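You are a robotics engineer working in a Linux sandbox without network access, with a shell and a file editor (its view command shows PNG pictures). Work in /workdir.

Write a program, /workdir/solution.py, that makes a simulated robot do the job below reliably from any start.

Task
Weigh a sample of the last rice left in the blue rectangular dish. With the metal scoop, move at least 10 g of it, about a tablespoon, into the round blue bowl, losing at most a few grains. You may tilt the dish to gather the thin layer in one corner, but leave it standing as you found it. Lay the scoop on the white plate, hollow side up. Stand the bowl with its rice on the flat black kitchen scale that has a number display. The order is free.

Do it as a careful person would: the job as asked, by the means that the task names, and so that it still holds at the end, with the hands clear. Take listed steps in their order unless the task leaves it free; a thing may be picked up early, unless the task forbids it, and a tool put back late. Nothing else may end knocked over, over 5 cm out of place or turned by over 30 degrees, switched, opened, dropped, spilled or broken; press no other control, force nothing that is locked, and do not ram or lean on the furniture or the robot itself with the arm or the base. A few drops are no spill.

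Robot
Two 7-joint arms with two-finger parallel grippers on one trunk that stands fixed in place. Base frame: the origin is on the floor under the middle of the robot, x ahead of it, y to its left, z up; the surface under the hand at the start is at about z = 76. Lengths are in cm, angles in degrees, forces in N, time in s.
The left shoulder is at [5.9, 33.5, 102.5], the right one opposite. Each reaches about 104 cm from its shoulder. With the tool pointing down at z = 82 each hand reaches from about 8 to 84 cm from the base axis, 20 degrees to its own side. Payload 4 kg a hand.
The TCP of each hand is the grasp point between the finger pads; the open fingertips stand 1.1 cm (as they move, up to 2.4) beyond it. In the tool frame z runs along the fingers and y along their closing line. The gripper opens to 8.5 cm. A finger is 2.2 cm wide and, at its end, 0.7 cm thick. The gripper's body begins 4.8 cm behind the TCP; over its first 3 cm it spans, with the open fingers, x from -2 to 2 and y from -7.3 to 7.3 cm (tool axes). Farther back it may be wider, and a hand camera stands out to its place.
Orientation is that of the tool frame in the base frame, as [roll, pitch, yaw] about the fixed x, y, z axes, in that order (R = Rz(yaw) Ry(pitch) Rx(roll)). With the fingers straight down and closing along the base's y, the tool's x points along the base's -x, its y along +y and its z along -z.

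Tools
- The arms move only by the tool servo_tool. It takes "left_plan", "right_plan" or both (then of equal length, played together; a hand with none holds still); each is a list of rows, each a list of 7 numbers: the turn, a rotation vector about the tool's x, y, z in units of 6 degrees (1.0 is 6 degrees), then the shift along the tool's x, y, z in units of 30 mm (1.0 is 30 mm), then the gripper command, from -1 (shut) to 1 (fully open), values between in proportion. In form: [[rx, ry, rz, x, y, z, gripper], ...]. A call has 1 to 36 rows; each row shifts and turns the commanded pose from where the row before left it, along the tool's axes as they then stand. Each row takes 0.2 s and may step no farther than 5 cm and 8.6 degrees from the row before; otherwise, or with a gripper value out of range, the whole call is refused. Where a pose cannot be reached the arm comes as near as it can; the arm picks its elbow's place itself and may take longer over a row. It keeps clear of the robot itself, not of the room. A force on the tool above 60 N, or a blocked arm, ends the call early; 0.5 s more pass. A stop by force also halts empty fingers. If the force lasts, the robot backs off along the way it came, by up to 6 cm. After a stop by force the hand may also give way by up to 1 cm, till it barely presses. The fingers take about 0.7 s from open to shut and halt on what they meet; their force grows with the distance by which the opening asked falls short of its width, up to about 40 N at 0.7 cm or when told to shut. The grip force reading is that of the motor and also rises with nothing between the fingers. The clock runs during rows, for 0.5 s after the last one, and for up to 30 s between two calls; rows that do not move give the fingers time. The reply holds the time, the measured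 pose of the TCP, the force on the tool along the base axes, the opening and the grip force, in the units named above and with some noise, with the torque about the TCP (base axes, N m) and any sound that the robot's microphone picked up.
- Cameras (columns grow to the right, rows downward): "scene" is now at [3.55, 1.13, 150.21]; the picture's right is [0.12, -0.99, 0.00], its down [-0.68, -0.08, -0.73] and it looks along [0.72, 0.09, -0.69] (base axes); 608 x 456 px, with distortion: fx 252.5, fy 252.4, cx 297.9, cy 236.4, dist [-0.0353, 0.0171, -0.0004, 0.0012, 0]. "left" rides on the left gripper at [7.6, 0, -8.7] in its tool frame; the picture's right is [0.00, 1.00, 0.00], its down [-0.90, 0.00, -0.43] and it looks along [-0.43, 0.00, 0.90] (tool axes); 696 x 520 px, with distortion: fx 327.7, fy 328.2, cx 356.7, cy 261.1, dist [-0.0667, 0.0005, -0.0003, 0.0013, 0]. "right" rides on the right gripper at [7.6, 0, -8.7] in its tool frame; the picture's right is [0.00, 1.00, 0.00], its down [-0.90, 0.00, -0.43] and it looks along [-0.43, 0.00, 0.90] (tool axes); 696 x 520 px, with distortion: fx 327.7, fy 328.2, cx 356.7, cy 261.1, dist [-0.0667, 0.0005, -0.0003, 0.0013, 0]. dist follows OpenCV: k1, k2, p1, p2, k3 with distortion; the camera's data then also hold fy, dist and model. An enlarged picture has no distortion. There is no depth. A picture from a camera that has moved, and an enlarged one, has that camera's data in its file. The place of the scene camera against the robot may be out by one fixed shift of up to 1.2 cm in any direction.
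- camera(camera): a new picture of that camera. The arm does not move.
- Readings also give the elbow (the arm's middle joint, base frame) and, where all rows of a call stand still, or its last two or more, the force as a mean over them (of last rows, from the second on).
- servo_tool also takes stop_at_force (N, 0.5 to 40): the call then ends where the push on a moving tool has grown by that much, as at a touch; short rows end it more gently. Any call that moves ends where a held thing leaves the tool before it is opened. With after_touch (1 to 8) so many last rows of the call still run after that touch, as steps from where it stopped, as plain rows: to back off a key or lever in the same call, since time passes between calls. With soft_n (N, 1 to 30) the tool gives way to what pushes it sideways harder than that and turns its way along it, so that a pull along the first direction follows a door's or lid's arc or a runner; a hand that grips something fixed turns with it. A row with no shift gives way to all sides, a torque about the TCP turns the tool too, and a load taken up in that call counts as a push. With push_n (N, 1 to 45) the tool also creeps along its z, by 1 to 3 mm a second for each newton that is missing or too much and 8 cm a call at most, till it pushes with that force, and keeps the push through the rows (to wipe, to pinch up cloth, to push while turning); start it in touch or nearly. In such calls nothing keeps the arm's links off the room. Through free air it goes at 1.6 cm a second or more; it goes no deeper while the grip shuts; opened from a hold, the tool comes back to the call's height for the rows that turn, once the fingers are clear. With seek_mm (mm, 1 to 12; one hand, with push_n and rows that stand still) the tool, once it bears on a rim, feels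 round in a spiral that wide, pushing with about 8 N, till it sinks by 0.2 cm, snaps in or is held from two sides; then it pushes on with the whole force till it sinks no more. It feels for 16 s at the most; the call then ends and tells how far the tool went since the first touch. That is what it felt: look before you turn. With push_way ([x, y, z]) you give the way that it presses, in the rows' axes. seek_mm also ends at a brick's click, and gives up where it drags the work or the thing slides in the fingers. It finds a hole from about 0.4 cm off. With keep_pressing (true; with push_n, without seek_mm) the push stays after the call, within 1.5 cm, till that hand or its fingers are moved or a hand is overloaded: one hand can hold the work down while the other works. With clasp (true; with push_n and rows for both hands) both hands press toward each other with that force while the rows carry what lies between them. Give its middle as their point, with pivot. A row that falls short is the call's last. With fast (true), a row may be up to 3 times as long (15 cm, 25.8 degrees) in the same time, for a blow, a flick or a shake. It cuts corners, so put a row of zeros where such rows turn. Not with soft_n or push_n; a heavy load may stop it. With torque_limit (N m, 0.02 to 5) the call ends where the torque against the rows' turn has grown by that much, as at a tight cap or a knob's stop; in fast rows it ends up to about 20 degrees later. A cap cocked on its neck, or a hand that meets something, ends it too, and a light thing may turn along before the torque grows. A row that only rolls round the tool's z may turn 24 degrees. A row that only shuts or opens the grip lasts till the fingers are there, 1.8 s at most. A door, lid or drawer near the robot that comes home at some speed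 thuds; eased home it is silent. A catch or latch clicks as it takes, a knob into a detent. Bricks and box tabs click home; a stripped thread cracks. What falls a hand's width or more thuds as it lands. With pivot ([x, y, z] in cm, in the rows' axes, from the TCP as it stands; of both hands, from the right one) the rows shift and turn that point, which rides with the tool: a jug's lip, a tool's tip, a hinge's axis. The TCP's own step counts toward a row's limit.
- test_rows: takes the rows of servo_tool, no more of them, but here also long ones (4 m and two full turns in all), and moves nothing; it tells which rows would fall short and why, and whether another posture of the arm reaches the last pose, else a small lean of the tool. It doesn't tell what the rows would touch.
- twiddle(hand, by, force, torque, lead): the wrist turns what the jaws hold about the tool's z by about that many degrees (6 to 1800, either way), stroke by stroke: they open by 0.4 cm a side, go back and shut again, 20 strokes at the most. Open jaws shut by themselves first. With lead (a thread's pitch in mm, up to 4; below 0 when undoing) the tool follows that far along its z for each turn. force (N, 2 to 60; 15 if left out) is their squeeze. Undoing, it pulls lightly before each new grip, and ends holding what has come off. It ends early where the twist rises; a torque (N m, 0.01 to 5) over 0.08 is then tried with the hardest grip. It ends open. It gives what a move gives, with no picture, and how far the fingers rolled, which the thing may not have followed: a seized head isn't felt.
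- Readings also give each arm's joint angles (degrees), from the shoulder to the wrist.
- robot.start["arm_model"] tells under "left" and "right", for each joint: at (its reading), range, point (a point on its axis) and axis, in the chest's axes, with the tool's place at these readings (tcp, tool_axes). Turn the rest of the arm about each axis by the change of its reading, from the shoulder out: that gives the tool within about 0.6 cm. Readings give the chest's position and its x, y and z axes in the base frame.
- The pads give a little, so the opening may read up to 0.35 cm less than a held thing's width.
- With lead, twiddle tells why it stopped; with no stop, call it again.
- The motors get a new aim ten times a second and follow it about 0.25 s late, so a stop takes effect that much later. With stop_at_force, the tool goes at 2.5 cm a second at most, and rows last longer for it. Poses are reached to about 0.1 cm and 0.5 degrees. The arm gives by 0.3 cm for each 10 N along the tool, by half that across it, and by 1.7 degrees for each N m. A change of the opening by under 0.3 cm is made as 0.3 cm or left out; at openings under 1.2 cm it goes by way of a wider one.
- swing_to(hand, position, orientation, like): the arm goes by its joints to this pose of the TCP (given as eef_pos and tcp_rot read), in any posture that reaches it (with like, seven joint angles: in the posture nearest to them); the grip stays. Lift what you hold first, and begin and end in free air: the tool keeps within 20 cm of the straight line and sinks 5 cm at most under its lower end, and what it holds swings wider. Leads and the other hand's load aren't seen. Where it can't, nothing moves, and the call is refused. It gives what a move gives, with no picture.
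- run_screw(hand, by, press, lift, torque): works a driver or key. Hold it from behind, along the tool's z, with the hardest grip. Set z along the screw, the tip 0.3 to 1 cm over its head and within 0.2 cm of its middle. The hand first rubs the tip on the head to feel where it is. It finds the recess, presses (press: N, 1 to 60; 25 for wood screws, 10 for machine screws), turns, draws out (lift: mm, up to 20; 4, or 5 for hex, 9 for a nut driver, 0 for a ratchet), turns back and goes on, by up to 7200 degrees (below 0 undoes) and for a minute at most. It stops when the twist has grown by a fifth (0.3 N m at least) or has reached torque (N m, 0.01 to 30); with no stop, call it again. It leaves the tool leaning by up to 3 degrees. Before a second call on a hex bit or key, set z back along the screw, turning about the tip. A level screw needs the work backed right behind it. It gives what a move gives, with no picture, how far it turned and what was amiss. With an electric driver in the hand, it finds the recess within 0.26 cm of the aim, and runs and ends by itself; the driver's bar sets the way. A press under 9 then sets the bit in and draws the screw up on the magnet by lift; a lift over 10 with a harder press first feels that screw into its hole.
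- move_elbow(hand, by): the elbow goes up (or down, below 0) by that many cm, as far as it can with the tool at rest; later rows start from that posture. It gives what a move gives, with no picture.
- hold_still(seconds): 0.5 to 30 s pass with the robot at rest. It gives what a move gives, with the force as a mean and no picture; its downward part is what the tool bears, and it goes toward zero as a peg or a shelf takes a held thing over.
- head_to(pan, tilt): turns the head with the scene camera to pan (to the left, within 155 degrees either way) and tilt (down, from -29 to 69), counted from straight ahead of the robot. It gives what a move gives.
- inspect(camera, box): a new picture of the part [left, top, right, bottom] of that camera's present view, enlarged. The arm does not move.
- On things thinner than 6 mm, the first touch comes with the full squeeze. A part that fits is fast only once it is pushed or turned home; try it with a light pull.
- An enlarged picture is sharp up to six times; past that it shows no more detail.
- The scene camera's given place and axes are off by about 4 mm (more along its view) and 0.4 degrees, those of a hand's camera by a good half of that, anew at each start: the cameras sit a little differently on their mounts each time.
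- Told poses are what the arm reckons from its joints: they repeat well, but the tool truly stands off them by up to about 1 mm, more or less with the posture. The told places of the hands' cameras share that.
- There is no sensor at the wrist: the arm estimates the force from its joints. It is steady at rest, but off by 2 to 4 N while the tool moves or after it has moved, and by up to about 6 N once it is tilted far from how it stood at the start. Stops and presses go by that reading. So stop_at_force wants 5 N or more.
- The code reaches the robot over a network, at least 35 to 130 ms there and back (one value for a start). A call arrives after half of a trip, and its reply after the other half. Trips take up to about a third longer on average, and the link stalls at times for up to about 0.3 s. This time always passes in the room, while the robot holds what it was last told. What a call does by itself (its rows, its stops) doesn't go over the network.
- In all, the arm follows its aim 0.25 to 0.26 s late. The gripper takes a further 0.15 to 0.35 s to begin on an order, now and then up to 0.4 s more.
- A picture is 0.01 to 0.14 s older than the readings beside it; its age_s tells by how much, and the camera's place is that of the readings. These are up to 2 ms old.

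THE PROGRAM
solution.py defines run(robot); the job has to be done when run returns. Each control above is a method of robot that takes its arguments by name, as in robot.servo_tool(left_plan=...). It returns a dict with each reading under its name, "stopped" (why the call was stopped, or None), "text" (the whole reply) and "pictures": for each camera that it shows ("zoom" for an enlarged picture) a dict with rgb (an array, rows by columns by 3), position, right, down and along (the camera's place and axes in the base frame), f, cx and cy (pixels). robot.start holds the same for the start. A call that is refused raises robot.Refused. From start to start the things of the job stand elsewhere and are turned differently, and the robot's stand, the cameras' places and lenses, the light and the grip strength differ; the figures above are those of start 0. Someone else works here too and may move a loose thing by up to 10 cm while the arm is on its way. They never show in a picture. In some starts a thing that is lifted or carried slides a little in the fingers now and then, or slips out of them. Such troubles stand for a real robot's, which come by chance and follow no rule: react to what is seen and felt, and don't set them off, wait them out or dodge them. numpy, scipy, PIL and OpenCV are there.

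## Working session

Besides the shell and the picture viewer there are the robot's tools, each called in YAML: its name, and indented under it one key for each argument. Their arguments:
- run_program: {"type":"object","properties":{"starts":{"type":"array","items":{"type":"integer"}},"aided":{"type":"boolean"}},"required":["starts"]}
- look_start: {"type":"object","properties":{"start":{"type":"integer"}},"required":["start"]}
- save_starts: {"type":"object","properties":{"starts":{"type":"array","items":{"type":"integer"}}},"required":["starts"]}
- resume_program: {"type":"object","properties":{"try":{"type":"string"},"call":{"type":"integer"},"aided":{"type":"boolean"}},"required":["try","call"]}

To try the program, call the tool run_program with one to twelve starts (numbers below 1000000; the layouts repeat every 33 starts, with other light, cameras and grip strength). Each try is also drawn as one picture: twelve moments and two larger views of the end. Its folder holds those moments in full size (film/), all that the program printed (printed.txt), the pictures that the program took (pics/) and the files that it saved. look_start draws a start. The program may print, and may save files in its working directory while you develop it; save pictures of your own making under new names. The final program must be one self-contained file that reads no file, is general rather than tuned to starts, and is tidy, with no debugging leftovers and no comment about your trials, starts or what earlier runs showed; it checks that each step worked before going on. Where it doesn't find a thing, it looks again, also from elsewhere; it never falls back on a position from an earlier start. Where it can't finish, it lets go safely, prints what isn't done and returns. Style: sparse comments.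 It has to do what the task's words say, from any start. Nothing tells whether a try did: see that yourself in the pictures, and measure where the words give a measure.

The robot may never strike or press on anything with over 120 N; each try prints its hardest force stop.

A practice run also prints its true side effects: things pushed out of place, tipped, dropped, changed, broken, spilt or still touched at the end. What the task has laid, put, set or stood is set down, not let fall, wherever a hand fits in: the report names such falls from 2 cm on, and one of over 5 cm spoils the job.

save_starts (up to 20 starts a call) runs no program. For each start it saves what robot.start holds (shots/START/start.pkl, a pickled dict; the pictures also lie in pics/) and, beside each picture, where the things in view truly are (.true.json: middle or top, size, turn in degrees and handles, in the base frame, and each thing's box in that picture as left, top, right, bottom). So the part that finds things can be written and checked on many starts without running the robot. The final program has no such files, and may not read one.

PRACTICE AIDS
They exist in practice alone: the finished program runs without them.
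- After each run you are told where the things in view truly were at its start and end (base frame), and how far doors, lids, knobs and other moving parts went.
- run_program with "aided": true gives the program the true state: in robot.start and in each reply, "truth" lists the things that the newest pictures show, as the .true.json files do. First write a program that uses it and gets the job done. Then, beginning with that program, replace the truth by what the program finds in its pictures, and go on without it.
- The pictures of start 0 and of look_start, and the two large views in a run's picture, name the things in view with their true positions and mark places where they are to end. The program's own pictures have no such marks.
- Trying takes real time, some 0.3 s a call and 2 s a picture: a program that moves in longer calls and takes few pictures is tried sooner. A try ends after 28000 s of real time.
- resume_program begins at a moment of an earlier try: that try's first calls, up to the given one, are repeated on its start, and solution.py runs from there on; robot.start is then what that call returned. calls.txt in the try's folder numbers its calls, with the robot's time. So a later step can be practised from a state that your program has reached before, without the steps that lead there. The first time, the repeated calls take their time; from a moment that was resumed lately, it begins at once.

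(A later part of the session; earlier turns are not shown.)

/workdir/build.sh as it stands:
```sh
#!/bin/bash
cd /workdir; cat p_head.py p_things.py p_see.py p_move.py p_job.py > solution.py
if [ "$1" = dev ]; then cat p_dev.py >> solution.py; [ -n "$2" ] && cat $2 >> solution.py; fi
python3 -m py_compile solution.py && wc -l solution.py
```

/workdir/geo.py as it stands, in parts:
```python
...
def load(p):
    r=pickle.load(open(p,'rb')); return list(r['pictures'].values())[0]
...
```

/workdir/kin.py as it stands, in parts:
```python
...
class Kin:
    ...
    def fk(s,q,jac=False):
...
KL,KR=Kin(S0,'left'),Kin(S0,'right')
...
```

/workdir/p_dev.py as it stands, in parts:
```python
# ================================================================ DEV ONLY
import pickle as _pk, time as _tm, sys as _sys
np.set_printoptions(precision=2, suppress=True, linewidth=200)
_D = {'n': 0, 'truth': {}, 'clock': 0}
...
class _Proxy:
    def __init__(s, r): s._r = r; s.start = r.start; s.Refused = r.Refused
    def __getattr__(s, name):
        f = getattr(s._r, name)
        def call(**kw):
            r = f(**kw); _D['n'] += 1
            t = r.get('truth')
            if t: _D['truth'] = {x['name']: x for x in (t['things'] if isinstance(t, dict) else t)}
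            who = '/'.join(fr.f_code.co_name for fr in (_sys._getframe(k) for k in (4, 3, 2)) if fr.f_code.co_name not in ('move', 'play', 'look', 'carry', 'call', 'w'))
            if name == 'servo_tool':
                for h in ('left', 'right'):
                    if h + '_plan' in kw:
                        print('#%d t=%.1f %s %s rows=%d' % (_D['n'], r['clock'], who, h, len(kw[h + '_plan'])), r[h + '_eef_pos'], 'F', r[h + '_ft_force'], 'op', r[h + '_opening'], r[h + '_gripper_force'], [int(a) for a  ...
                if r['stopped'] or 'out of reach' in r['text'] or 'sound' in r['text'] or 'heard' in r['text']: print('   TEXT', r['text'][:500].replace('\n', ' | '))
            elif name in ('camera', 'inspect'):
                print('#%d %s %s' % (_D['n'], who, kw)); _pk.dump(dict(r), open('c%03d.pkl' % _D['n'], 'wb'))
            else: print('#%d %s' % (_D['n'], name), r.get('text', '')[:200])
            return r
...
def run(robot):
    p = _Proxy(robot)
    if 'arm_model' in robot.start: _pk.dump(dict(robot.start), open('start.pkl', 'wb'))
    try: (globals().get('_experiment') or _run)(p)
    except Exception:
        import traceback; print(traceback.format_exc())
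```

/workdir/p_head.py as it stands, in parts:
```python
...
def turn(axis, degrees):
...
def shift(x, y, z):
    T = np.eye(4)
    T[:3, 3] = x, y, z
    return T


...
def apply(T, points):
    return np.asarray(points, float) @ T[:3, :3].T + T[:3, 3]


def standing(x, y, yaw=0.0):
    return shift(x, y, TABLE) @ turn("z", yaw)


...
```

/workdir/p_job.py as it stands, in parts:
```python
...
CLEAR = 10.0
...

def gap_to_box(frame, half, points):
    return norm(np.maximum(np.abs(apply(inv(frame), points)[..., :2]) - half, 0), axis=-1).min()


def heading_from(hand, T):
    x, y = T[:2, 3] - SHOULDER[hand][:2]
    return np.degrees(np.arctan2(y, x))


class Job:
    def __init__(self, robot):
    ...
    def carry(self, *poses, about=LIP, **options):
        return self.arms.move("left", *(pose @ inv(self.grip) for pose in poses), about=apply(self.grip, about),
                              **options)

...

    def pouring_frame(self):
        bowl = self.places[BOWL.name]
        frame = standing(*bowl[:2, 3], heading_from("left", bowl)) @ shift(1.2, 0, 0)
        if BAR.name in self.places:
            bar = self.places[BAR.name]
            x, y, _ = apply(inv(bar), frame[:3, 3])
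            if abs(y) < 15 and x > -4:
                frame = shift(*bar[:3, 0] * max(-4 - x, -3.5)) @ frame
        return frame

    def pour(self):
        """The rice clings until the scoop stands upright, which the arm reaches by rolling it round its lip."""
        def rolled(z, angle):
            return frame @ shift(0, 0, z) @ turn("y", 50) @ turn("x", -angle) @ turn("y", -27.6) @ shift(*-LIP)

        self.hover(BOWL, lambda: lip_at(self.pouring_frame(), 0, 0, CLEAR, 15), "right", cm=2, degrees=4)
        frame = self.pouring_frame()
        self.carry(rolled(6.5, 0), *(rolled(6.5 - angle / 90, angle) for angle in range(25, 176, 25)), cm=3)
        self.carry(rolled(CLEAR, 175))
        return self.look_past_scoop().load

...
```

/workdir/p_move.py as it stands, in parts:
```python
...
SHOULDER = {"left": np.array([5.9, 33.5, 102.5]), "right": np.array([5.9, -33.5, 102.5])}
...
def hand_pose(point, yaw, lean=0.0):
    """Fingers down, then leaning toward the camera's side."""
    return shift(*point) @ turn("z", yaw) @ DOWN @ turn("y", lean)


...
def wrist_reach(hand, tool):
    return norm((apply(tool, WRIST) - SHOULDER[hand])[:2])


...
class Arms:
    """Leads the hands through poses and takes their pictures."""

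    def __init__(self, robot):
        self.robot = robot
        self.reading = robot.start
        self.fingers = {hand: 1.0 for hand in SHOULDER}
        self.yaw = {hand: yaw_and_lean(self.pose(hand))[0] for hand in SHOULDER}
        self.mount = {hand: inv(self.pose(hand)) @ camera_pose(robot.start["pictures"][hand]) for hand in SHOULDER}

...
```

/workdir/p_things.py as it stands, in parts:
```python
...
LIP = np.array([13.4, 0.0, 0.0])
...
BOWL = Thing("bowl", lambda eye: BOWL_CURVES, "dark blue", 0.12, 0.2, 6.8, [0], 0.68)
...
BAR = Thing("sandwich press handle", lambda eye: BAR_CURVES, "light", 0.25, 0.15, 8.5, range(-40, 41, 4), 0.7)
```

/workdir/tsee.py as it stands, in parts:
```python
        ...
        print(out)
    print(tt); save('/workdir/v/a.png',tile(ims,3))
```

run_program:
  starts: [7]
  aided: true

```text
start 7: the program ran to its end; ended at 43 s after 20 calls; force stops 0; side effects: scoop tipped; scoop is still touched; picture: runs/009_start7/film.png
truly, at the start (base frame, cm): flour scoop middle [60.0, 22.0, 78.1], turned -180.0 degrees; oven dish middle [59.0, 2.0, 79.0], turned 90.0 degrees; cereal bowl middle [53.1, -20.6, 79.4], turned 180.0 degrees; side plate middle [58.9, 53.0, 77.0], turned 168.0 degrees; kitchen scale pan top [66.6, -46.0, 77.8], turned -90.0 degrees; sandwich press switch middle [70.7, -23.0, 78.8], turned to -7.0 degrees (shut -7.0, open 7.0); sandwich press plate middle [82.1, -12.0, 85.3], turned to -0.0 degrees (shut 0.0, open 100.0); kitchen scale middle [64.8, -46.0, 76.9], turned -90.0 degrees; slow cooker heat dial middle [76.1, 36.0, 81.2], turned to 210.0 degrees (shut 210.0, open 0.0); kitchen scale tare button middle [56.2, -51.5, 77.9], slid to -0.0 (shut 0.0, open 0.2);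 sandwich press middle [84.4, -12.0, 79.4], turned -90.0 degrees; slow cooker lid middle [89.1, 36.0, 96.5], turned -90.0 degrees
truly, at the end (base frame, cm): flour scoop middle [54.2, 10.9, 93.7], turned 105.0 degrees; oven dish middle [59.0, 2.0, 79.0], turned 90.0 degrees; cereal bowl middle [53.1, -20.6, 79.4], turned 180.0 degrees; side plate middle [58.9, 53.0, 77.0], turned 168.0 degrees; kitchen scale pan top [66.6, -46.0, 77.8], turned -90.0 degrees; kitchen scale tare button middle [56.2, -51.5, 77.9], slid to -0.0 (shut 0.0, open 0.2); kitchen scale middle [64.8, -46.0, 76.9], turned -90.0 degrees; slow cooker heat dial middle [76.1, 36.0, 81.2], turned to 210.0 degrees (shut 210.0, open 0.0); sandwich press plate middle [82.1, -12.0, 85.3], turned to -0.0 degrees (shut 0.0, open 100.0); slow cooker lid middle [89.1, 36.0, 96.5], turned -90.0 degrees; sandwich press middle [84.4, -12.0, 79.4], turned -90.0 degrees; slow cooker middle [89.1, 36.0, 85.0], turned -90.0 degrees; sandwich press switch middle [70.7, -23.0, 78.8], turned to -7.0 degrees (shut -7.0, open 7.0)
truly, parts that move: sandwich press switch turns from -7 (shut) to 7 (open) degrees: -7 at the start, -7 to -7 on the way, -7 at the end; sandwich press plate turns from 0 (shut) to 100 (open) degrees: -0 at the start, -0 to -0 on the way, -0 at the end; slow cooker heat dial turns from 210 (shut) to 0 (open) degrees: 210 at the start, 210 to 210 on the way, 210 at the end; kitchen scale tare button slides from 0 (shut) to 2 (open) mm: -0 at the start, -0 to -0 on the way, -0 at the end
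[ 53.09 -20.64] 0 ('err', array([-0.01, -0.04]), 180.0, 0)
    spot bowl True [ 53.09 -20.64]
#17 t=35.5  left rows=25 [49.38, -17.28, 95.47] F [0.0, 1.5, -0.3] op 1.88 28.1 [13, 44, -55, 106, -62, -31, -91] 
#18 t=36.6  left rows=2 [49.51, -17.23, 101.08] F [-0.5, 1.2, -1.6] op 1.88 29.1 [12, 37, -56, 102, -83, -27, -74] 
#19 look_past_scoop {'camera': 'left'}
    held 0.82 [-0.15  0.05 -0.22] [ 0.2 -1.8 -0.3] lip [ 53.87 -21.48  86.17] ('err', array([ 0.2 , -0.09,  0.24]), array([ 0.24, -0.16,  0.31]), [50.5, -18.4, 96.4])
    grain 0.3
#20 t=43.3  left rows=26 [53.09, 14.12, 97.07] F [-0.7, 1.5, -0.1] op 1.88 28.1 [-13, 88, -134, 89, -92, -117, 175] 
   TEXT clock: 43.3 | left_eef_pos: [53.09, 14.12, 97.07] | left_tcp_rot: [177.7, -16.8, -72.5] | left_ft_force: [-0.7, 1.5, -0.1] | left_torque: [0.03, -0.11, -0.15] | left_opening: 1.88 | left_gripper_force: 28.1 | left_joint angles: [-13.5, 88.2, -134.4, 89.0, -92.6, -117.5, 175.4] | left_elbow: [46.5, 44.41, 104.19] | left hand out of reach, approached as far as the arm can: row 25 (row 25: joint 6, 7 at its end (1 is at the shoulder); short by 1.9 cm and 8.0 degrees) | right_eef_pos: [44.02, -51.94, 104.0] | right_tcp_r
Traceback (most recent call last):
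  File "solution.py", line 949, in run
    try: (globals().get('_experiment') or _run)(p)
         ~~~~~~~~~~~~~~~~~~~~~~~~~~~~~~~~~~~~~~^^^
  File "solution.py", line 902, in run
    step()
    ~~~~^^
  File "solution.py", line 787, in move_rice
    load = self.dig()
  File "solution.py", line 742, in dig
    self.hover(DISH, lambda: lip_at(self.dish_frame(), -3, lane, CLEAR, 35), "left")
    ~~~~~~~~~~^^^^^^^^^^^^^^^^^^^^^^^^^^^^^^^^^^^^^^^^^^^^^^^^^^^^^^^^^^^^^^^^^^^^^^
  File "solution.py", line 723, in hover
    self.carry(pose_for(), **options)
    ~~~~~~~~~~^^^^^^^^^^^^^^^^^^^^^^^
  File "solution.py", line 703, in carry
    return self.arms.move("left", *(pose @ inv(self.grip) for pose in poses), about=apply(self.grip, about),
           ~~~~~~~~~~~~~~^^^^^^^^^^^^^^^^^^^^^^^^^^^^^^^^^^^^^^^^^^^^^^^^^^^^^^^^^^^^^^^^^^^^^^^^^^^^^^^^^^^
  File "solution.py", line 475, in move
    return self.play({hand: self.route(hand, targets, cm, degrees, about)}, **options)
           ~~~~~~~~~^^^^^^^^^^^^^^^^^^^^^^^^^^^^^^^^^^^^^^^^^^^^^^^^^^^^^^^^^^^^^^^^^^
  File "solution.py", line 471, in play
    raise Setback("a pose was out of reach")
<run_path>.Setback: a pose was out of reach
```

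```bash
cd /workdir && cat runs/009_start7/printed.txt | cut -c1-260; cat kin.py
```

```text
#1 t=1.4 survey left rows=4 [60.78, 32.23, 111.59] F [-0.9, 1.0, 0.1] op 8.53 0.0 [-10, 34, -26, 48, 14, 97, 171] 
#1 t=1.4 survey right rows=4 [59.92, -23.72, 111.62] F [0.3, -0.6, 1.2] op 8.53 0.0 [-11, 37, -49, 50, 27, 97, 154] 
#2 survey {'camera': 'left'}
#3 survey {'camera': 'right'}
    find dish 0.93 seen 1.00 [59.26  1.82] 90 ('err', array([ 0.26, -0.18]), 90.0, 0)
    spot dish True [59.26  1.82]
    find scale 1.00 seen 1.00 [ 64.87 -45.6 ] 0 ('err', array([0.07, 0.4 ]), -90.0, 0)
    spot scale True [ 64.87 -45.6 ]
    find bowl 0.99 seen 1.00 [ 53.22 -20.35] 0 ('err', array([0.12, 0.25]), 180.0, 0)
    spot bowl True [ 53.22 -20.35]
    find scoop 0.84 seen 1.00 [60.24 20.71] -1 ('err', array([ 0.24, -1.29]), -180.0, 0)
    spot scoop True [57.99 20.28]
    find plate 0.85 seen 1.00 [59.09 52.79] 0 ('err', array([ 0.19, -0.21]), 168.0, 0)
    spot plate True [59.09 52.79]
    find sandwich press handle 0.83 seen 1.00 [ 66.34 -11.57] -0 
    spot sandwich press handle True [ 66.34 -11.57]
#4 t=8.1 close_on_scoop left rows=25 [55.02, 20.74, 83.02] F [-1.1, 0.4, 0.1] op 4.92 0.0 [45, 45, 26, 140, -10, -48, -23] 
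#4 t=8.1 close_on_scoop right rows=25 [44.02, -51.93, 103.98] F [0.4, 0.0, 0.4] op 8.53 0.0 [-54, 21, -39, 86, 13, 76, 143] 
#5 close_on_scoop {'camera': 'left'}
    find scoop 0.86 seen 0.81 [59.75 21.75] 0 ('err', array([-0.25, -0.25]), -180.0, 0)
    spot scoop True [57.5  21.29]
#6 t=9.9  left rows=4 [54.49, 21.74, 78.55] F [-0.5, -0.6, 0.5] op 4.92 0.0 [43, 54, 24, 140, -9, -56, -27] 
#7 t=11.7 close_on_scoop/set_fingers left rows=1 [54.48, 21.74, 78.56] F [-0.5, -0.7, 0.5] op 2.08 27.5 [42, 54, 24, 140, -9, -56, -27] 
#8 look_past_scoop {'camera': 'left'}
    held 0.88 [ 0.26 -0.05  0.09] [3.2 1.3 1.1] lip [71.08 21.56 75.69] ('err', array([-0.03, -0.25, -0.1 ]), array([-0.01, -0.13,  0.08]), [60.0, 22.0, 78.1])
    grain 2.5
#9 t=13.9  left rows=5 [58.46, 21.67, 89.62] F [-1.2, -0.6, -0.7] op 2.08 27.3 [44, 32, 30, 133, -6, -31, -18] 
#10 t=17.2  left rows=13 [58.73, 17.03, 97.64] F [0.4, 0.3, -0.5] op 2.05 28.0 [-14, 36, -39, 79, 8, 61, 75] 
#11 look_past_scoop {'camera': 'left'}
    held 0.79 [-0.26 -0.01 -0.21] [ 1.4 -0.8 -0.3] lip [58.76  5.22 85.85] ('err', array([-0.16,  0.27,  0.04]), array([-0.14,  0.3 ,  0.11]), [58.9, 12.8, 94.0])
    grain 0.1
    find dish 0.60 seen 0.31 [59.11  2.07] 90 ('err', array([0.11, 0.07]), 90.0, 0)
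    spot dish True [59.11  2.03]
#12 t=19.0  left rows=3 [58.6, 15.32, 91.94] F [-0.1, 0.2, -0.3] op 2.05 27.7 [-4, 39, -33, 80, 15, 58, 67] 
#13 t=25.6  left rows=30 [58.62, 9.64, 91.62] F [0.1, 3.1, -1.5] op 1.88 28.6 [-26, 52, -54, 90, 1, 39, 83] 
#14 look_past_scoop {'camera': 'left'}
    held 0.75 [-0.49 -0.17  0.25] [6.3 1.5 0.7] lip [58.99 -5.4  85.69] ('err', array([-0.24,  0.01,  0.08]), array([-0.38,  0.05,  0.22]), [58.8, 5.0, 90.1])
    grain 8.5
    find bowl 0.74 seen 0.41 [ 53.26 -20.4 ] 0 ('err', array([0.16, 0.2 ]), 180.0, 0)
    spot bowl True [ 53.22 -20.38]
#15 t=29.3  left rows=13 [44.6, -10.03, 92.54] F [0.0, 1.7, -0.9] op 1.88 28.6 [46, 25, 0, 112, -17, 5, 19] 
#16 look_past_scoop {'camera': 'left'}
    held 0.76 [ 0.1   0.21 -0.24] [-0.3 -0.7 -1.2] lip [ 53.89 -21.44  85.64] ('err', array([-0.16, -0.19, -0.13]), array([-0.16, -0.18,  0.07]), [47.6, -13.4, 90.8])
    grain 8.6
    find bowl 0.76 seen 0.50 [ 53.09 -20.64] 0 ('err', array([-0.01, -0.04]), 180.0, 0)
    spot bowl True [ 53.09 -20.64]
#17 t=35.5  left rows=25 [49.38, -17.28, 95.47] F [0.0, 1.5, -0.3] op 1.88 28.1 [13, 44, -55, 106, -62, -31, -91] 
#18 t=36.6  left rows=2 [49.51, -17.23, 101.08] F [-0.5, 1.2, -1.6] op 1.88 29.1 [12, 37, -56, 102, -83, -27, -74] 
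#19 look_past_scoop {'camera': 'left'}
    held 0.82 [-0.15  0.05 -0.22] [ 0.2 -1.8 -0.3] lip [ 53.87 -21.48  86.17] ('err', array([ 0.2 , -0.09,  0.24]), array([ 0.24, -0.16,  0.31]), [50.5, -18.4, 96.4])
    grain 0.3
#20 t=43.3  left rows=26 [53.09, 14.12, 97.07] F [-0.7, 1.5, -0.1] op 1.88 28.1 [-13, 88, -134, 89, -92, -117, 175] 
   TEXT clock: 43.3 | left_eef_pos: [53.09, 14.12, 97.07] | left_tcp_rot: [177.7, -16.8, -72.5] | left_ft_force: [-0.7, 1.5, -0.1] | left_torque: [0.03, -0.11, -0.15] | left_opening: 1.88 | left_gripper_force: 28.1 | left_joint angles: [-13.5, 88.2, -134.4, 89
Traceback (most recent call last):
  File "solution.py", line 949, in run
    try: (globals().get('_experiment') or _run)(p)
         ~~~~~~~~~~~~~~~~~~~~~~~~~~~~~~~~~~~~~~^^^
  File "solution.py", line 902, in run
    step()
    ~~~~^^
  File "solution.py", line 787, in move_rice
    load = self.dig()
  File "solution.py", line 742, in dig
    self.hover(DISH, lambda: lip_at(self.dish_frame(), -3, lane, CLEAR, 35), "left")
    ~~~~~~~~~~^^^^^^^^^^^^^^^^^^^^^^^^^^^^^^^^^^^^^^^^^^^^^^^^^^^^^^^^^^^^^^^^^^^^^^
  File "solution.py", line 723, in hover
    self.carry(pose_for(), **options)
    ~~~~~~~~~~^^^^^^^^^^^^^^^^^^^^^^^
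  File "solution.py", line 703, in carry
    return self.arms.move("left", *(pose @ inv(self.grip) for pose in poses), about=apply(self.grip, about),
           ~~~~~~~~~~~~~~^^^^^^^^^^^^^^^^^^^^^^^^^^^^^^^^^^^^^^^^^^^^^^^^^^^^^^^^^^^^^^^^^^^^^^^^^^^^^^^^^^^
  File "solution.py", line 475, in move
    return self.play({hand: self.route(hand, targets, cm, degrees, about)}, **options)
           ~~~~~~~~~^^^^^^^^^^^^^^^^^^^^^^^^^^^^^^^^^^^^^^^^^^^^^^^^^^^^^^^^^^^^^^^^^^
  File "solution.py", line 471, in play
    raise Setback("a pose was out of reach")
<run_path>.Setback: a pose was out of reach

import numpy as np, pickle
from lib0 import *
class Kin:
    def __init__(s,start,h):
        m=start['arm_model'][h]; c=np.array(start['chest position'])
        s.at=np.array(m['at']); s.rng=np.array(m['range']); s.pt=np.array(m['point'])+c; s.ax=np.array(m['axis']); s.ax/=np.linalg.norm(s.ax,axis=1)[:,None]
        s.T0=mk(Rot.from_matrix(np.array(m['tool_axes']).T).as_matrix(),np.array(m['tcp'])+c)
    def fk(s,q,jac=False):
        T=np.eye(4); P=[];A=[]
        Rs=Rot.from_rotvec(s.ax*np.radians(q-s.at)[:,None]).as_matrix()
        for i in range(7):
            P.append(T[:3,:3]@s.pt[i]+T[:3,3]); A.append(T[:3,:3]@s.ax[i])
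            T=T@mk(Rs[i],s.pt[i]-Rs[i]@s.pt[i])
        T=T@s.T0
        if jac:
            P=np.array(P);A=np.array(A)
            return T,np.vstack([np.cross(A,T[:3,3]-P).T,A.T*20]),P
        return T
    def ik(s,G,q,it=60):
        q=np.array(q,float); mid=s.rng.mean(1); half=(s.rng[:,1]-s.rng[:,0])/2
        for k in range(it):
            T,J,P=s.fk(q,True)
            e=np.r_[G[:3,3]-T[:3,3],20*Rot.from_matrix(G[:3,:3]@T[:3,:3].T).as_rotvec()]
            u=(q-mid)/half; w=1/(1+200*np.abs(u)**16)
            Jw=J*w; Ji=(w[:,None]*J.T)@np.linalg.inv(Jw@J.T+0.3*np.eye(6))
            d=Ji@e+(np.eye(7)-Ji@J)@(-0.15*u**9)*(k<it-10)
            d*=min(1,0.25/(np.abs(d).max()+1e-9))
            q=np.clip(q+np.degrees(d),s.rng[:,0],s.rng[:,1])
            if np.linalg.norm(e)<0.02 and np.abs(d).max()<2e-3: break
        return q,np.linalg.norm(e)
    def follow(s,q,*Ts):
        A=s.fk(q); worst=0
        for B in Ts:
            for C in between(A,B):
                q,e=s.ik(C,q,25); worst=max(worst,e)
            A=B
        return q,worst
S0=pickle.load(open('/workdir/shots/0/start.pkl','rb'))
KL,KR=Kin(S0,'left'),Kin(S0,'right')
if __name__=='__main__':
    np.set_printoptions(precision=1,suppress=True)
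    print(KR.fk(np.array([-57.0, 24.7, -70.1, 85.6, 23.0, 85.6, 167.0])))
    print(KL.follow(KL.at,aim(rot('y',25.5)@DOWN,[60,27,78],26)))
    print(KL.follow(KL.at,aim(rot('z',-90)@rot('y',-35)@DOWN,[60,27,78],30)))
    print(KL.follow(KL.at,aim(rot('z',90)@rot('y',-35)@DOWN,[60,27,78],30)))
    print(KL.follow(KL.at,mk(rot('z',90)@DOWN,[50,27,100])))
    print(KR.follow(KR.at,mk(rot('z',90)@DOWN,[50,-27,100])))
    print(KL.follow(KL.at,mk(rot('z',-90)@DOWN,[50,27,100])))
```

View /workdir/runs/009_start7/film.png

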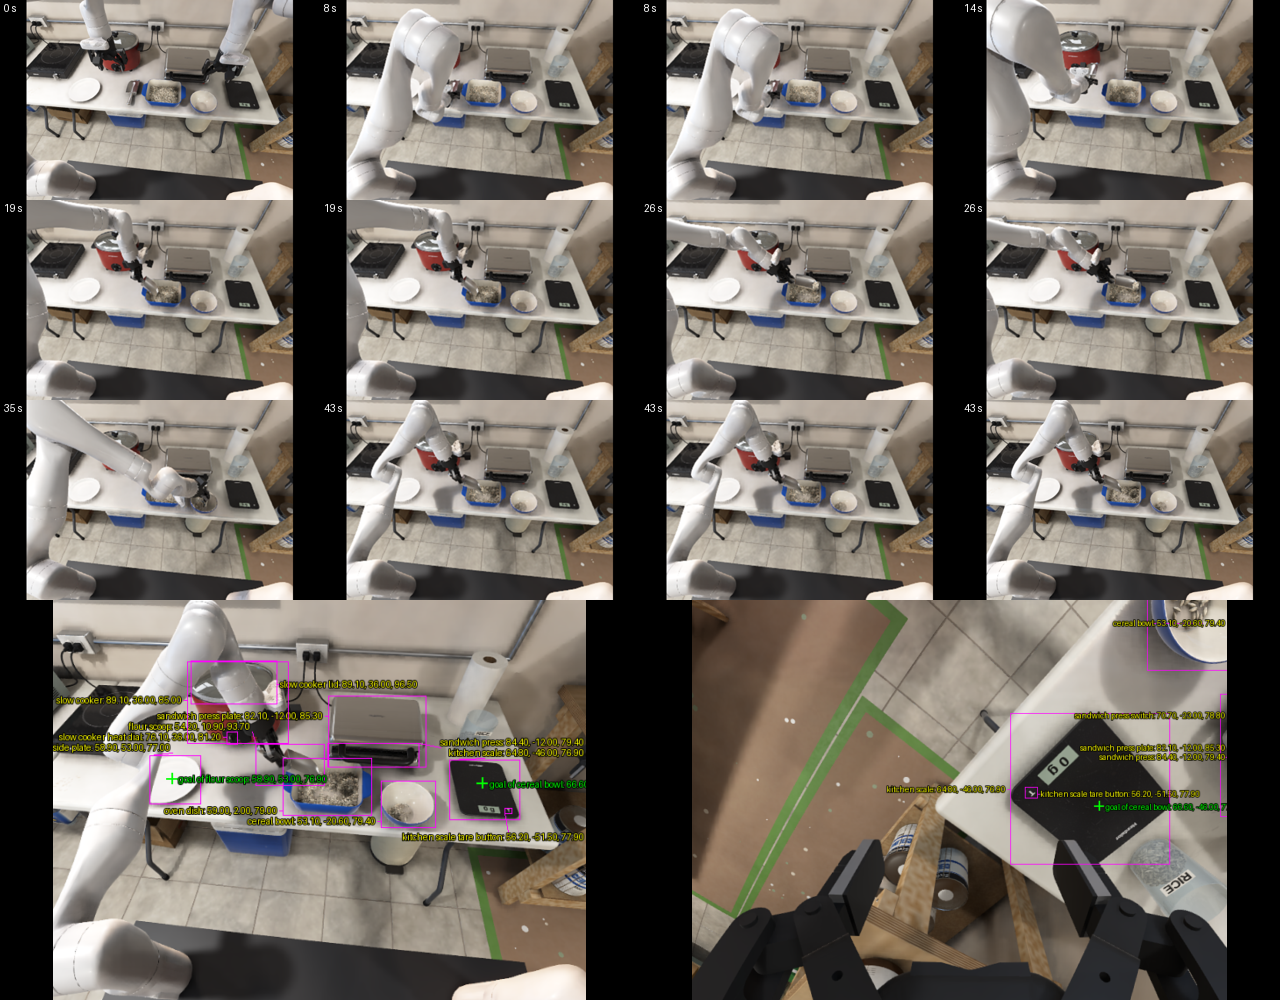

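```bash
cd /workdir && cat mont.py; cat > cm.py <<'E'
import sys,glob,pickle,numpy as np,cv2,os
# usage: cm.py run n1 n2 ... : montage of pickled camera replies
run=glob.glob('/workdir/runs/%s*'%sys.argv[1])[0]
fs=sorted(glob.glob(run+'/**/c[0-9][0-9][0-9].pkl',recursive=True))
if len(sys.argv)>2: fs=[f for f in fs if str(int(f[-7:-4])) in sys.argv[2:]]
ims=[]
for f in fs:
    r=pickle.load(open(f,'rb')); im=np.ascontiguousarray(list(r['pictures'].values())[0]['rgb']); im=cv2.resize(im,(696,520))
    cv2.putText(im,f[-7:-4],(5,25),0,0.9,(255,0,0),2); ims.append(im)
c=2 if len(ims)<=4 else 3 if len(ims)<=9 else 4
while len(ims)%c: ims.append(ims[0]*0)
M=np.vstack([np.hstack(ims[i:i+c]) for i in range(0,len(ims),c)])
if M.shape[1]>1800: M=cv2.resize(M,None,fx=1800/M.shape[1],fy=1800/M.shape[1],interpolation=cv2.INTER_AREA)
cv2.imwrite('/workdir/v/a.png',M[...,::-1])
E
ls runs/009_start7; python3 cm.py 009 2 5 11 14 16 19
```

```text
import sys,glob
from PIL import Image, ImageDraw
def mont(files,out,cols=3,w=600):
    ims=[Image.open(f).convert('RGB') for f in files]
    h=int(w*0.75); M=Image.new('RGB',(w*cols,h*((len(ims)+cols-1)//cols)))
    for i,(im,f) in enumerate(zip(ims,files)):
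        s=min(w/im.width,h/im.height); im=im.resize((int(im.width*s),int(im.height*s)),Image.LANCZOS)
        ImageDraw.Draw(im).text((4,4),f.split('/')[-1],fill=(255,0,0)); M.paste(im,(w*(i%cols),h*(i//cols)))
    M.save(out)
if __name__=='__main__':
    mont(sys.argv[4:],sys.argv[1],int(sys.argv[2]),int(sys.argv[3]))
c002.pkl
c003.pkl
c005.pkl
c008.pkl
c011.pkl
c014.pkl
c016.pkl
c019.pkl
calls.txt
film
film.png
pics
printed.txt
solution.py
start.pkl
```

View /workdir/v/a.png

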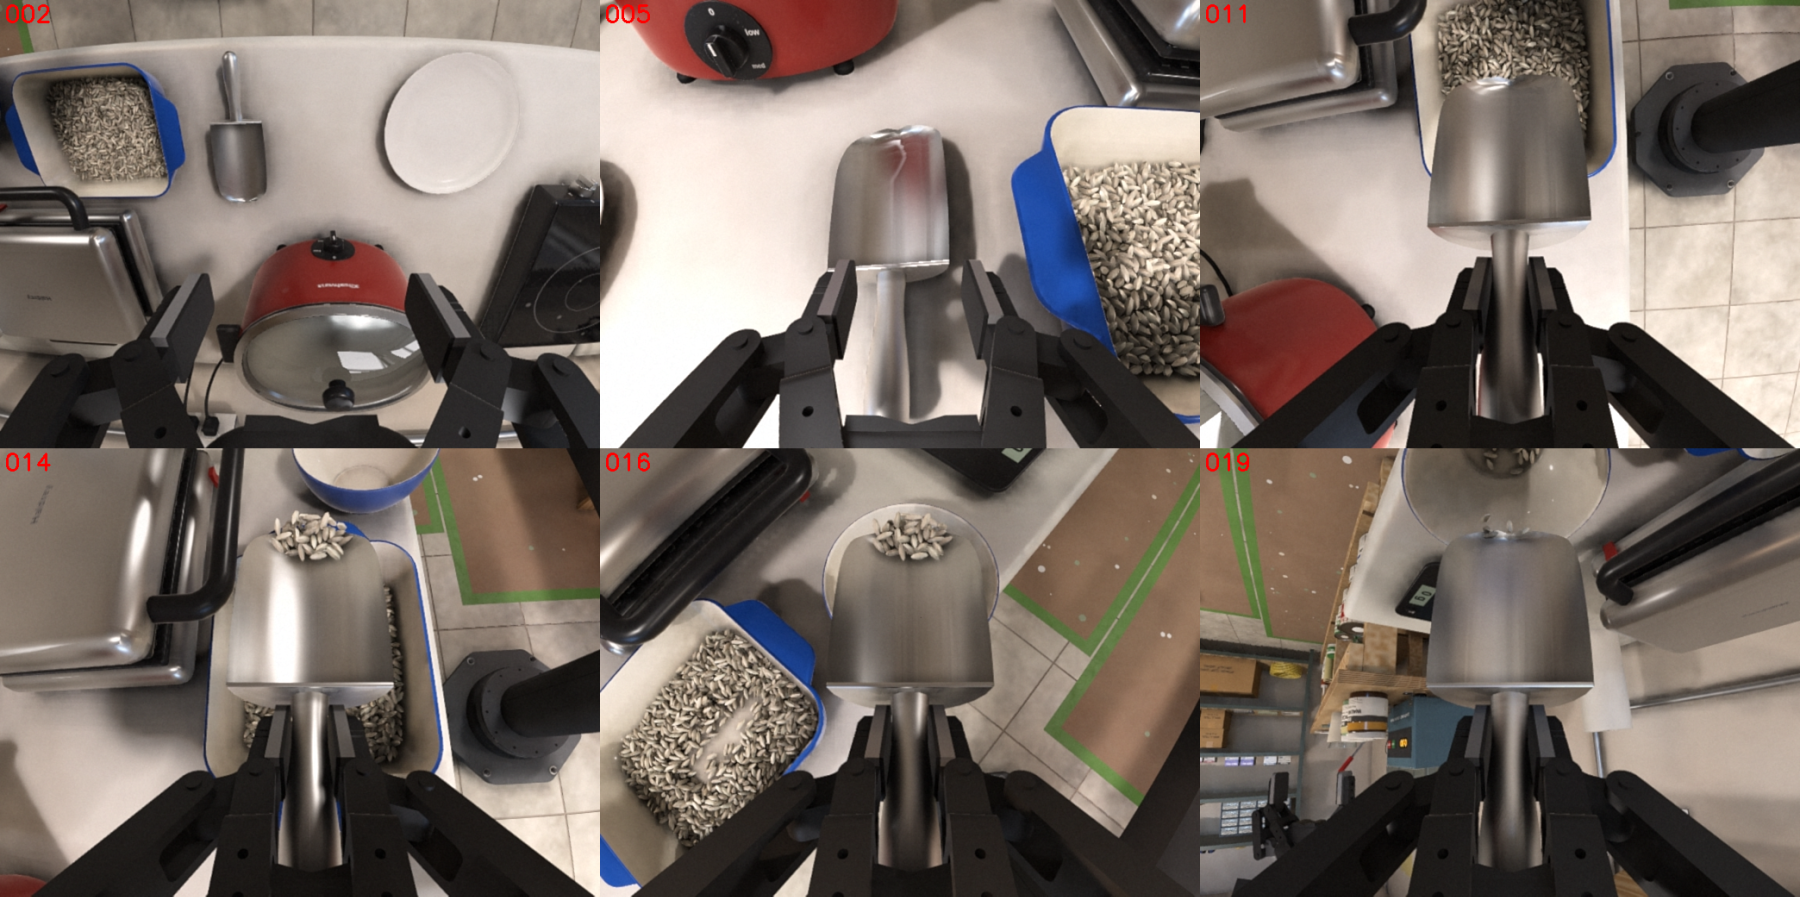

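```bash
cd /workdir && cat runs/009_start7/calls.txt | cut -c1-150 | tail -8; cat > t2.py <<'E'
from kin import *
np.set_printoptions(precision=1,suppress=True)
def path(a,b):
    a=np.array(a,float);b=np.array(b,float)
    for s in np.linspace(0,1,9):
        T=KL.fk(a+(b-a)*s)
        lip=T@np.array([16.6*np.sin(np.radians(38))+0*1,0,16.6*np.cos(np.radians(38)),1])
        print(T[:3,3],lip[:3])
path([12,37,-56,102,-83,-27,-74],[-14,36,-39,79,8,61,75])
print()
path([44,32,30,133,-6,-31,-18],[-14,36,-39,79,8,61,75])
print(KL.rng)
E
python3 t2.py
cat > e1.py <<'E'

def _experiment(robot):
    r = robot.swing_to(hand='left', position=[58.7, 17, 102.6], orientation=[float(v) for v in Rotation.from_matrix(hand_pose((0,0,0), 90, 17)[:3,:3]).as_euler('xyz', degrees=True)], like=[0, 35, -20, 95, 0, 40, 75])
    print(r['text'])
E
./build.sh dev e1.py
```

```text
13 25.6 s servo_tool
14 25.7 s camera
15 29.3 s servo_tool
16 29.4 s camera
17 35.5 s servo_tool
18 36.6 s servo_tool
19 36.6 s camera
20 43.3 s servo_tool
[ 49.8 -17.1 101.8] [ 53.1 -19.4  85.7]
[ 52.8 -18.7 105.7] [ 60.5 -21.3  91.2]
[ 54.6 -18.8 108.4] [ 66.1 -22.6  97. ]
[ 55.7 -17.5 109.4] [ 69.2 -23.4 101.9]
[ 56.4 -14.5 108.6] [ 69.8 -23.4 104.5]
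[ 57.1  -9.8 106.4] [ 68.4 -21.7 104. ]
[ 57.9  -3.  103.4] [ 65.8 -17.3 100.4]
[ 58.8   5.9 100.4] [62.7 -9.2 94.6]
[59.2 16.5 98.3] [59.3  2.9 88.8]

[58.9 20.9 90.1] [75.5 20.7 90.2]
[59.4 19.  87.1] [75.6 16.4 84.8]
[59.5 17.  85.3] [74.7 12.  80.7]
[59.5 15.3 84.7] [73.   8.  78.3]
[59.5 14.  85.4] [70.7  4.6 77.5]
[59.5 13.4 87.2] [68.1  2.2 78.4]
[59.5 13.5 90.1] [65.3  1.  80.7]
[59.5 14.5 93.8] [62.3  1.3 84.3]
[59.2 16.5 98.3] [59.3  2.9 88.8]
[[-175.  175.]
 [-126.  126.]
 [-175.  175.]
 [   2.  145.]
 [-175.  175.]
 [-117.  117.]
 [-175.  175.]]
955 solution.py
```

resume_program:
  try: "009_start7"
  call: 19
  aided: true

```text
start 7: the program ran to its end; ended at 37 s after 1 calls; force stops 0; side effects: scoop tipped; scoop is still touched; picture: runs/010_start7/film.png
truly, at the start (base frame, cm): flour scoop middle [60.0, 22.0, 78.1], turned -180.0 degrees; oven dish middle [59.0, 2.0, 79.0], turned 90.0 degrees; cereal bowl middle [53.1, -20.6, 79.4], turned 180.0 degrees; side plate middle [58.9, 53.0, 77.0], turned 168.0 degrees; kitchen scale pan top [66.6, -46.0, 77.8], turned -90.0 degrees; sandwich press switch middle [70.7, -23.0, 78.8], turned to -7.0 degrees (shut -7.0, open 7.0); sandwich press plate middle [82.1, -12.0, 85.3], turned to -0.0 degrees (shut 0.0, open 100.0); kitchen scale middle [64.8, -46.0, 76.9], turned -90.0 degrees; slow cooker heat dial middle [76.1, 36.0, 81.2], turned to 210.0 degrees (shut 210.0, open 0.0); kitchen scale tare button middle [56.2, -51.5, 77.9], slid to -0.0 (shut 0.0, open 0.2); sandwich press middle [84.4, -12.0, 79.4], turned -90.0 degrees; slow cooker lid middle [89.1, 36.0, 96.5], turned -90.0 degrees
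truly, at the end (base frame, cm): flour scoop middle [50.5, -18.4, 96.4], turned 143.0 degrees; oven dish middle [59.0, 2.0, 79.0], turned 90.0 degrees; cereal bowl middle [53.1, -20.6, 79.4], turned 180.0 degrees; side plate middle [58.9, 53.0, 77.0], turned 168.0 degrees; kitchen scale pan top [66.6, -46.0, 77.8], turned -90.0 degrees; kitchen scale tare button middle [56.2, -51.5, 77.9], slid to -0.0 (shut 0.0, open 0.2); sandwich press switch middle [70.7, -23.0, 78.8], turned to -7.0 degrees (shut -7.0, open 7.0); kitchen scale middle [64.8, -46.0, 76.9], turned -90.0 degrees; sandwich press plate middle [82.1, -12.0, 85.3], turned to -0.0 degrees (shut 0.0, open 100.0); sandwich press middle [84.4, -12.0, 79.4], turned -90.0 degrees
truly, parts that move: sandwich press switch turns from -7 (shut) to 7 (open) degrees: -7 at the start, -7 to -7 on the way, -7 at the end; sandwich press plate turns from 0 (shut) to 100 (open) degrees: -0 at the start, -0 to -0 on the way, -0 at the end; slow cooker heat dial turns from 210 (shut) to 0 (open) degrees: 210 at the start, 210 to 210 on the way, 210 at the end; kitchen scale tare button slides from 0 (shut) to 2 (open) mm: -0 at the start, -0 to -0 on the way, -0 at the end
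Traceback (most recent call last):
  File "solution.py", line 949, in run
    try: (globals().get('_experiment') or _run)(p)
         ~~~~~~~~~~~~~~~~~~~~~~~~~~~~~~~~~~~~~~^^^
  File "solution.py", line 954, in _experiment
    r = robot.swing_to(hand='left', position=[58.7, 17, 102.6], orientation=[float(v) for v in Rotation.from_matrix(hand_pose((0,0,0), 90, 17)[:3,:3]).as_euler('xyz', degrees=True)], like=[0, 35, -20, 95, 0, 40, 75])
  File "solution.py", line 915, in call
    r = f(**kw); _D['n'] += 1
Refused: it found no way there; nothing moved
```

```bash
cd /workdir && cat > e1.py <<'E'

def _experiment(robot):
    ori = [float(v) for v in Rotation.from_matrix(hand_pose((0,0,0), 90, 17)[:3,:3]).as_euler('xyz', degrees=True)]
    print(ori)
    def sw(pos, **k):
        t = _tm.time()
        try:
            r = robot.swing_to(hand='left', position=pos, orientation=ori, **k); print('OK', pos, k, r['text'], _tm.time()-t); return True
        except robot.Refused as e:
            print('refused', pos, k, e, _tm.time()-t)
    if sw([58.7, 17, 102.6], like=[-14,36,-39,79,8,61,75]): return
    if sw([52, 10, 110], like=[-14,36,-39,79,8,61,75]): return
    r = robot.servo_tool(left_plan=[[0,0,0,0,0,-1,-1]]*3); print(r['text'])
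    if sw([58.7, 17, 102.6], like=[0, 35, -20, 95, 0, 40, 75]): return
    if sw([52, 10, 110], like=[0, 35, -20, 95, 0, 40, 75]): return
    if sw([58.7, 17, 102.6]): return
E
./build.sh dev e1.py
```

```text
967 solution.py
```

resume_program:
  try: "009_start7"
  call: 19
  aided: true

```text
start 7: the program ran to its end; ended at 38 s after 6 calls; force stops 0; side effects: scoop tipped; scoop is still touched; picture: runs/011_start7/film.png
truly, at the start (base frame, cm): flour scoop middle [60.0, 22.0, 78.1], turned -180.0 degrees; oven dish middle [59.0, 2.0, 79.0], turned 90.0 degrees; cereal bowl middle [53.1, -20.6, 79.4], turned 180.0 degrees; side plate middle [58.9, 53.0, 77.0], turned 168.0 degrees; kitchen scale pan top [66.6, -46.0, 77.8], turned -90.0 degrees; sandwich press switch middle [70.7, -23.0, 78.8], turned to -7.0 degrees (shut -7.0, open 7.0); sandwich press plate middle [82.1, -12.0, 85.3], turned to -0.0 degrees (shut 0.0, open 100.0); kitchen scale middle [64.8, -46.0, 76.9], turned -90.0 degrees; slow cooker heat dial middle [76.1, 36.0, 81.2], turned to 210.0 degrees (shut 210.0, open 0.0); kitchen scale tare button middle [56.2, -51.5, 77.9], slid to -0.0 (shut 0.0, open 0.2); sandwich press middle [84.4, -12.0, 79.4], turned -90.0 degrees; slow cooker lid middle [89.1, 36.0, 96.5], turned -90.0 degrees
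truly, at the end (base frame, cm): flour scoop middle [46.1, -13.1, 102.1], turned 143.0 degrees; oven dish middle [59.0, 2.0, 79.0], turned 90.0 degrees; cereal bowl middle [53.1, -20.6, 79.4], turned 180.0 degrees; side plate middle [58.9, 53.0, 77.0], turned 168.0 degrees; kitchen scale pan top [66.6, -46.0, 77.8], turned -90.0 degrees; kitchen scale tare button middle [56.2, -51.5, 77.9], slid to -0.0 (shut 0.0, open 0.2); kitchen scale middle [64.8, -46.0, 76.9], turned -90.0 degrees; sandwich press switch middle [70.7, -23.0, 78.8], turned to -7.0 degrees (shut -7.0, open 7.0); sandwich press plate middle [82.1, -12.0, 85.3], turned to -0.0 degrees (shut 0.0, open 100.0)
truly, parts that move: sandwich press switch turns from -7 (shut) to 7 (open) degrees: -7 at the start, -7 to -7 on the way, -7 at the end; sandwich press plate turns from 0 (shut) to 100 (open) degrees: -0 at the start, -0 to -0 on the way, -0 at the end; slow cooker heat dial turns from 210 (shut) to 0 (open) degrees: 210 at the start, 210 to 210 on the way, 210 at the end; kitchen scale tare button slides from 0 (shut) to 2 (open) mm: -0 at the start, -0 to -0 on the way, -0 at the end
[-180.0, -17.0, -90.0]
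refused [58.7, 17, 102.6] {'like': [-14, 36, -39, 79, 8, 61, 75]} it found no way there; nothing moved 1.5681641101837158
refused [52, 10, 110] {'like': [-14, 36, -39, 79, 8, 61, 75]} it found no way there; nothing moved 1.4007878303527832
#1 t=37.9 run/_experiment left rows=3 [45.09, -11.93, 106.78] F [-0.5, 1.0, -0.8] op 1.88 28.9 [0, 25, -65, 108, -100, -24, -63] 
clock: 37.9
left_eef_pos: [45.09, -11.93, 106.78]
left_tcp_rot: [174.8, 50.3, 122.6]
left_ft_force: [-0.5, 1.0, -0.8]
left_torque: [0.09, 0.27, -0.2]
left_opening: 1.88
left_gripper_force: 28.9
left_joint angles: [0.3, 25.5, -65.1, 108.7, -100.4, -24.0, -63.3]
left_elbow: [23.61, 33.8, 140.7]
right_eef_pos: [44.02, -51.94, 103.99]
right_tcp_rot: [179.8, -0.1, 130.0]
right_ft_force: [0.1, -0.2, 0.3]
right_torque: [-0.13, -0.14, 0.07]
right_opening: 8.53
right_gripper_force: 0.0
right_joint angles: [-54.5, 21.1, -39.7, 86.8, 13.5, 76.9, 143.7]
right_elbow: [13.99, -45.4, 141.89]
left joints allow a turn about the tool's z of: [240.0, -170.0]
chest position: [-0.01, 0.01, 102.48]
chest axes: [[1.0, 0.0, 0.0], [0.0, 1.0, 0.0], [0.0, 0.0, 1.0]]
head pan, tilt: [6.0, 55.0]
refused [58.7, 17, 102.6] {'like': [0, 35, -20, 95, 0, 40, 75]} it found no way there; nothing moved 1.2854037284851074
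refused [52, 10, 110] {'like': [0, 35, -20, 95, 0, 40, 75]} it found no way there; nothing moved 1.2658889293670654
refused [58.7, 17, 102.6] {} it found no way there; nothing moved 3.1784563064575195
```

```bash
cd /workdir && python3 - <<'E'
import re
s=open('p_job.py').read()
old=s[s.index("    def pouring_frame(self):"):s.index("    def pour(self):")]
new='''    def pouring_frame(self):
        """Over the bowl, clear of the press, pointing as far to the right as the arm reaches with ease."""
        spot = self.places[BOWL.name][:3, 3] + [0, -1.2, 0]
        if BAR.name in self.places:
            bar = self.places[BAR.name]
            x, y, _ = apply(inv(bar), spot)
            if abs(y) < 15 and x > -5:
                spot = spot + bar[:3, 0] * max(-5 - x, -3.5)
        for yaw in range(-85, -45, 5):
            frame = standing(*spot[:2], yaw)
            if wrist_reach("left", rolled(frame, 0, 175) @ inv(self.grip)) < 61:
                break
        return frame

'''
s=s.replace(old,new)
s=s.replace('''        def rolled(z, angle):
            return frame @ shift(0, 0, z) @ turn("y", 50) @ turn("x", -angle) @ turn("y", -27.6) @ shift(*-LIP)

''','')
s=s.replace('''        self.carry(rolled(6.5, 0), *(rolled(6.5 - angle / 90, angle) for angle in range(25, 176, 25)), cm=3)
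        self.carry(rolled(CLEAR, 175))
''','''        self.carry(*(rolled(frame, 6.5 - angle / 90, angle) for angle in range(0, 176, 25)), cm=3)
        self.carry(rolled(frame, CLEAR, 175))
''')
s=s.replace('''def gap_to_box(''','''def rolled(frame, z, angle):
    return frame @ shift(0, 0, z) @ turn("y", 50) @ turn("x", -angle) @ turn("y", -27.6) @ shift(*-LIP)


def gap_to_box(''')
s=s.replace('''def heading_from(hand, T):
    x, y = T[:2, 3] - SHOULDER[hand][:2]
    return np.degrees(np.arctan2(y, x))


''','')
open('p_job.py','w').write(s)

d=open('p_dev.py').read()
d=d.replace('''    def __init__(s, r): s._r = r; s.start = r.start; s.Refused = r.Refused
''','''    def __init__(s, r):
        s._r = r; s.start = r.start; s.Refused = r.Refused; s._old = None
        if globals().get('_REPLAY'):
            s._old = _glob.glob('/workdir/runs/%s_*' % _REPLAY[0])[0]; s.start = _pk.load(open(s._old + '/start.pkl', 'rb'))
        _pk.dump(dict(s.start), open('start.pkl', 'wb'))
''')
d=d.replace('''            r = f(**kw); _D['n'] += 1
''','''            _D['n'] += 1; fn = '%s%03d.pkl' % ('c' if name in ('camera', 'inspect') else 's', _D['n'])
            if s._old and _D['n'] <= _REPLAY[1]: r = _pk.load(open(s._old + '/' + fn, 'rb'))
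            else:
                try: r = f(**kw)
                except s.Refused as e: r = {'refused': str(e)}
            _pk.dump(dict(r), open(fn, 'wb'))
            if 'refused' in r: print('#%d %s REFUSED %s' % (_D['n'], name, r['refused'])); raise s.Refused(r['refused'])
''')
d=d.replace("; _pk.dump(dict(r), open('c%03d.pkl' % _D['n'], 'wb'))","")
d=d.replace("    if 'arm_model' in robot.start: _pk.dump(dict(robot.start), open('start.pkl', 'wb'))\n","")
d=d.replace("import pickle as _pk,","import glob as _glob, pickle as _pk,")
d+='''    print('END')
    try:
        p.inspect(camera='scene', box=[330, 130, 608, 338])
    except Exception as e: print(e)
'''
open('p_dev.py','w').write(d)
E
./build.sh dev
```

```text
964 solution.py
```

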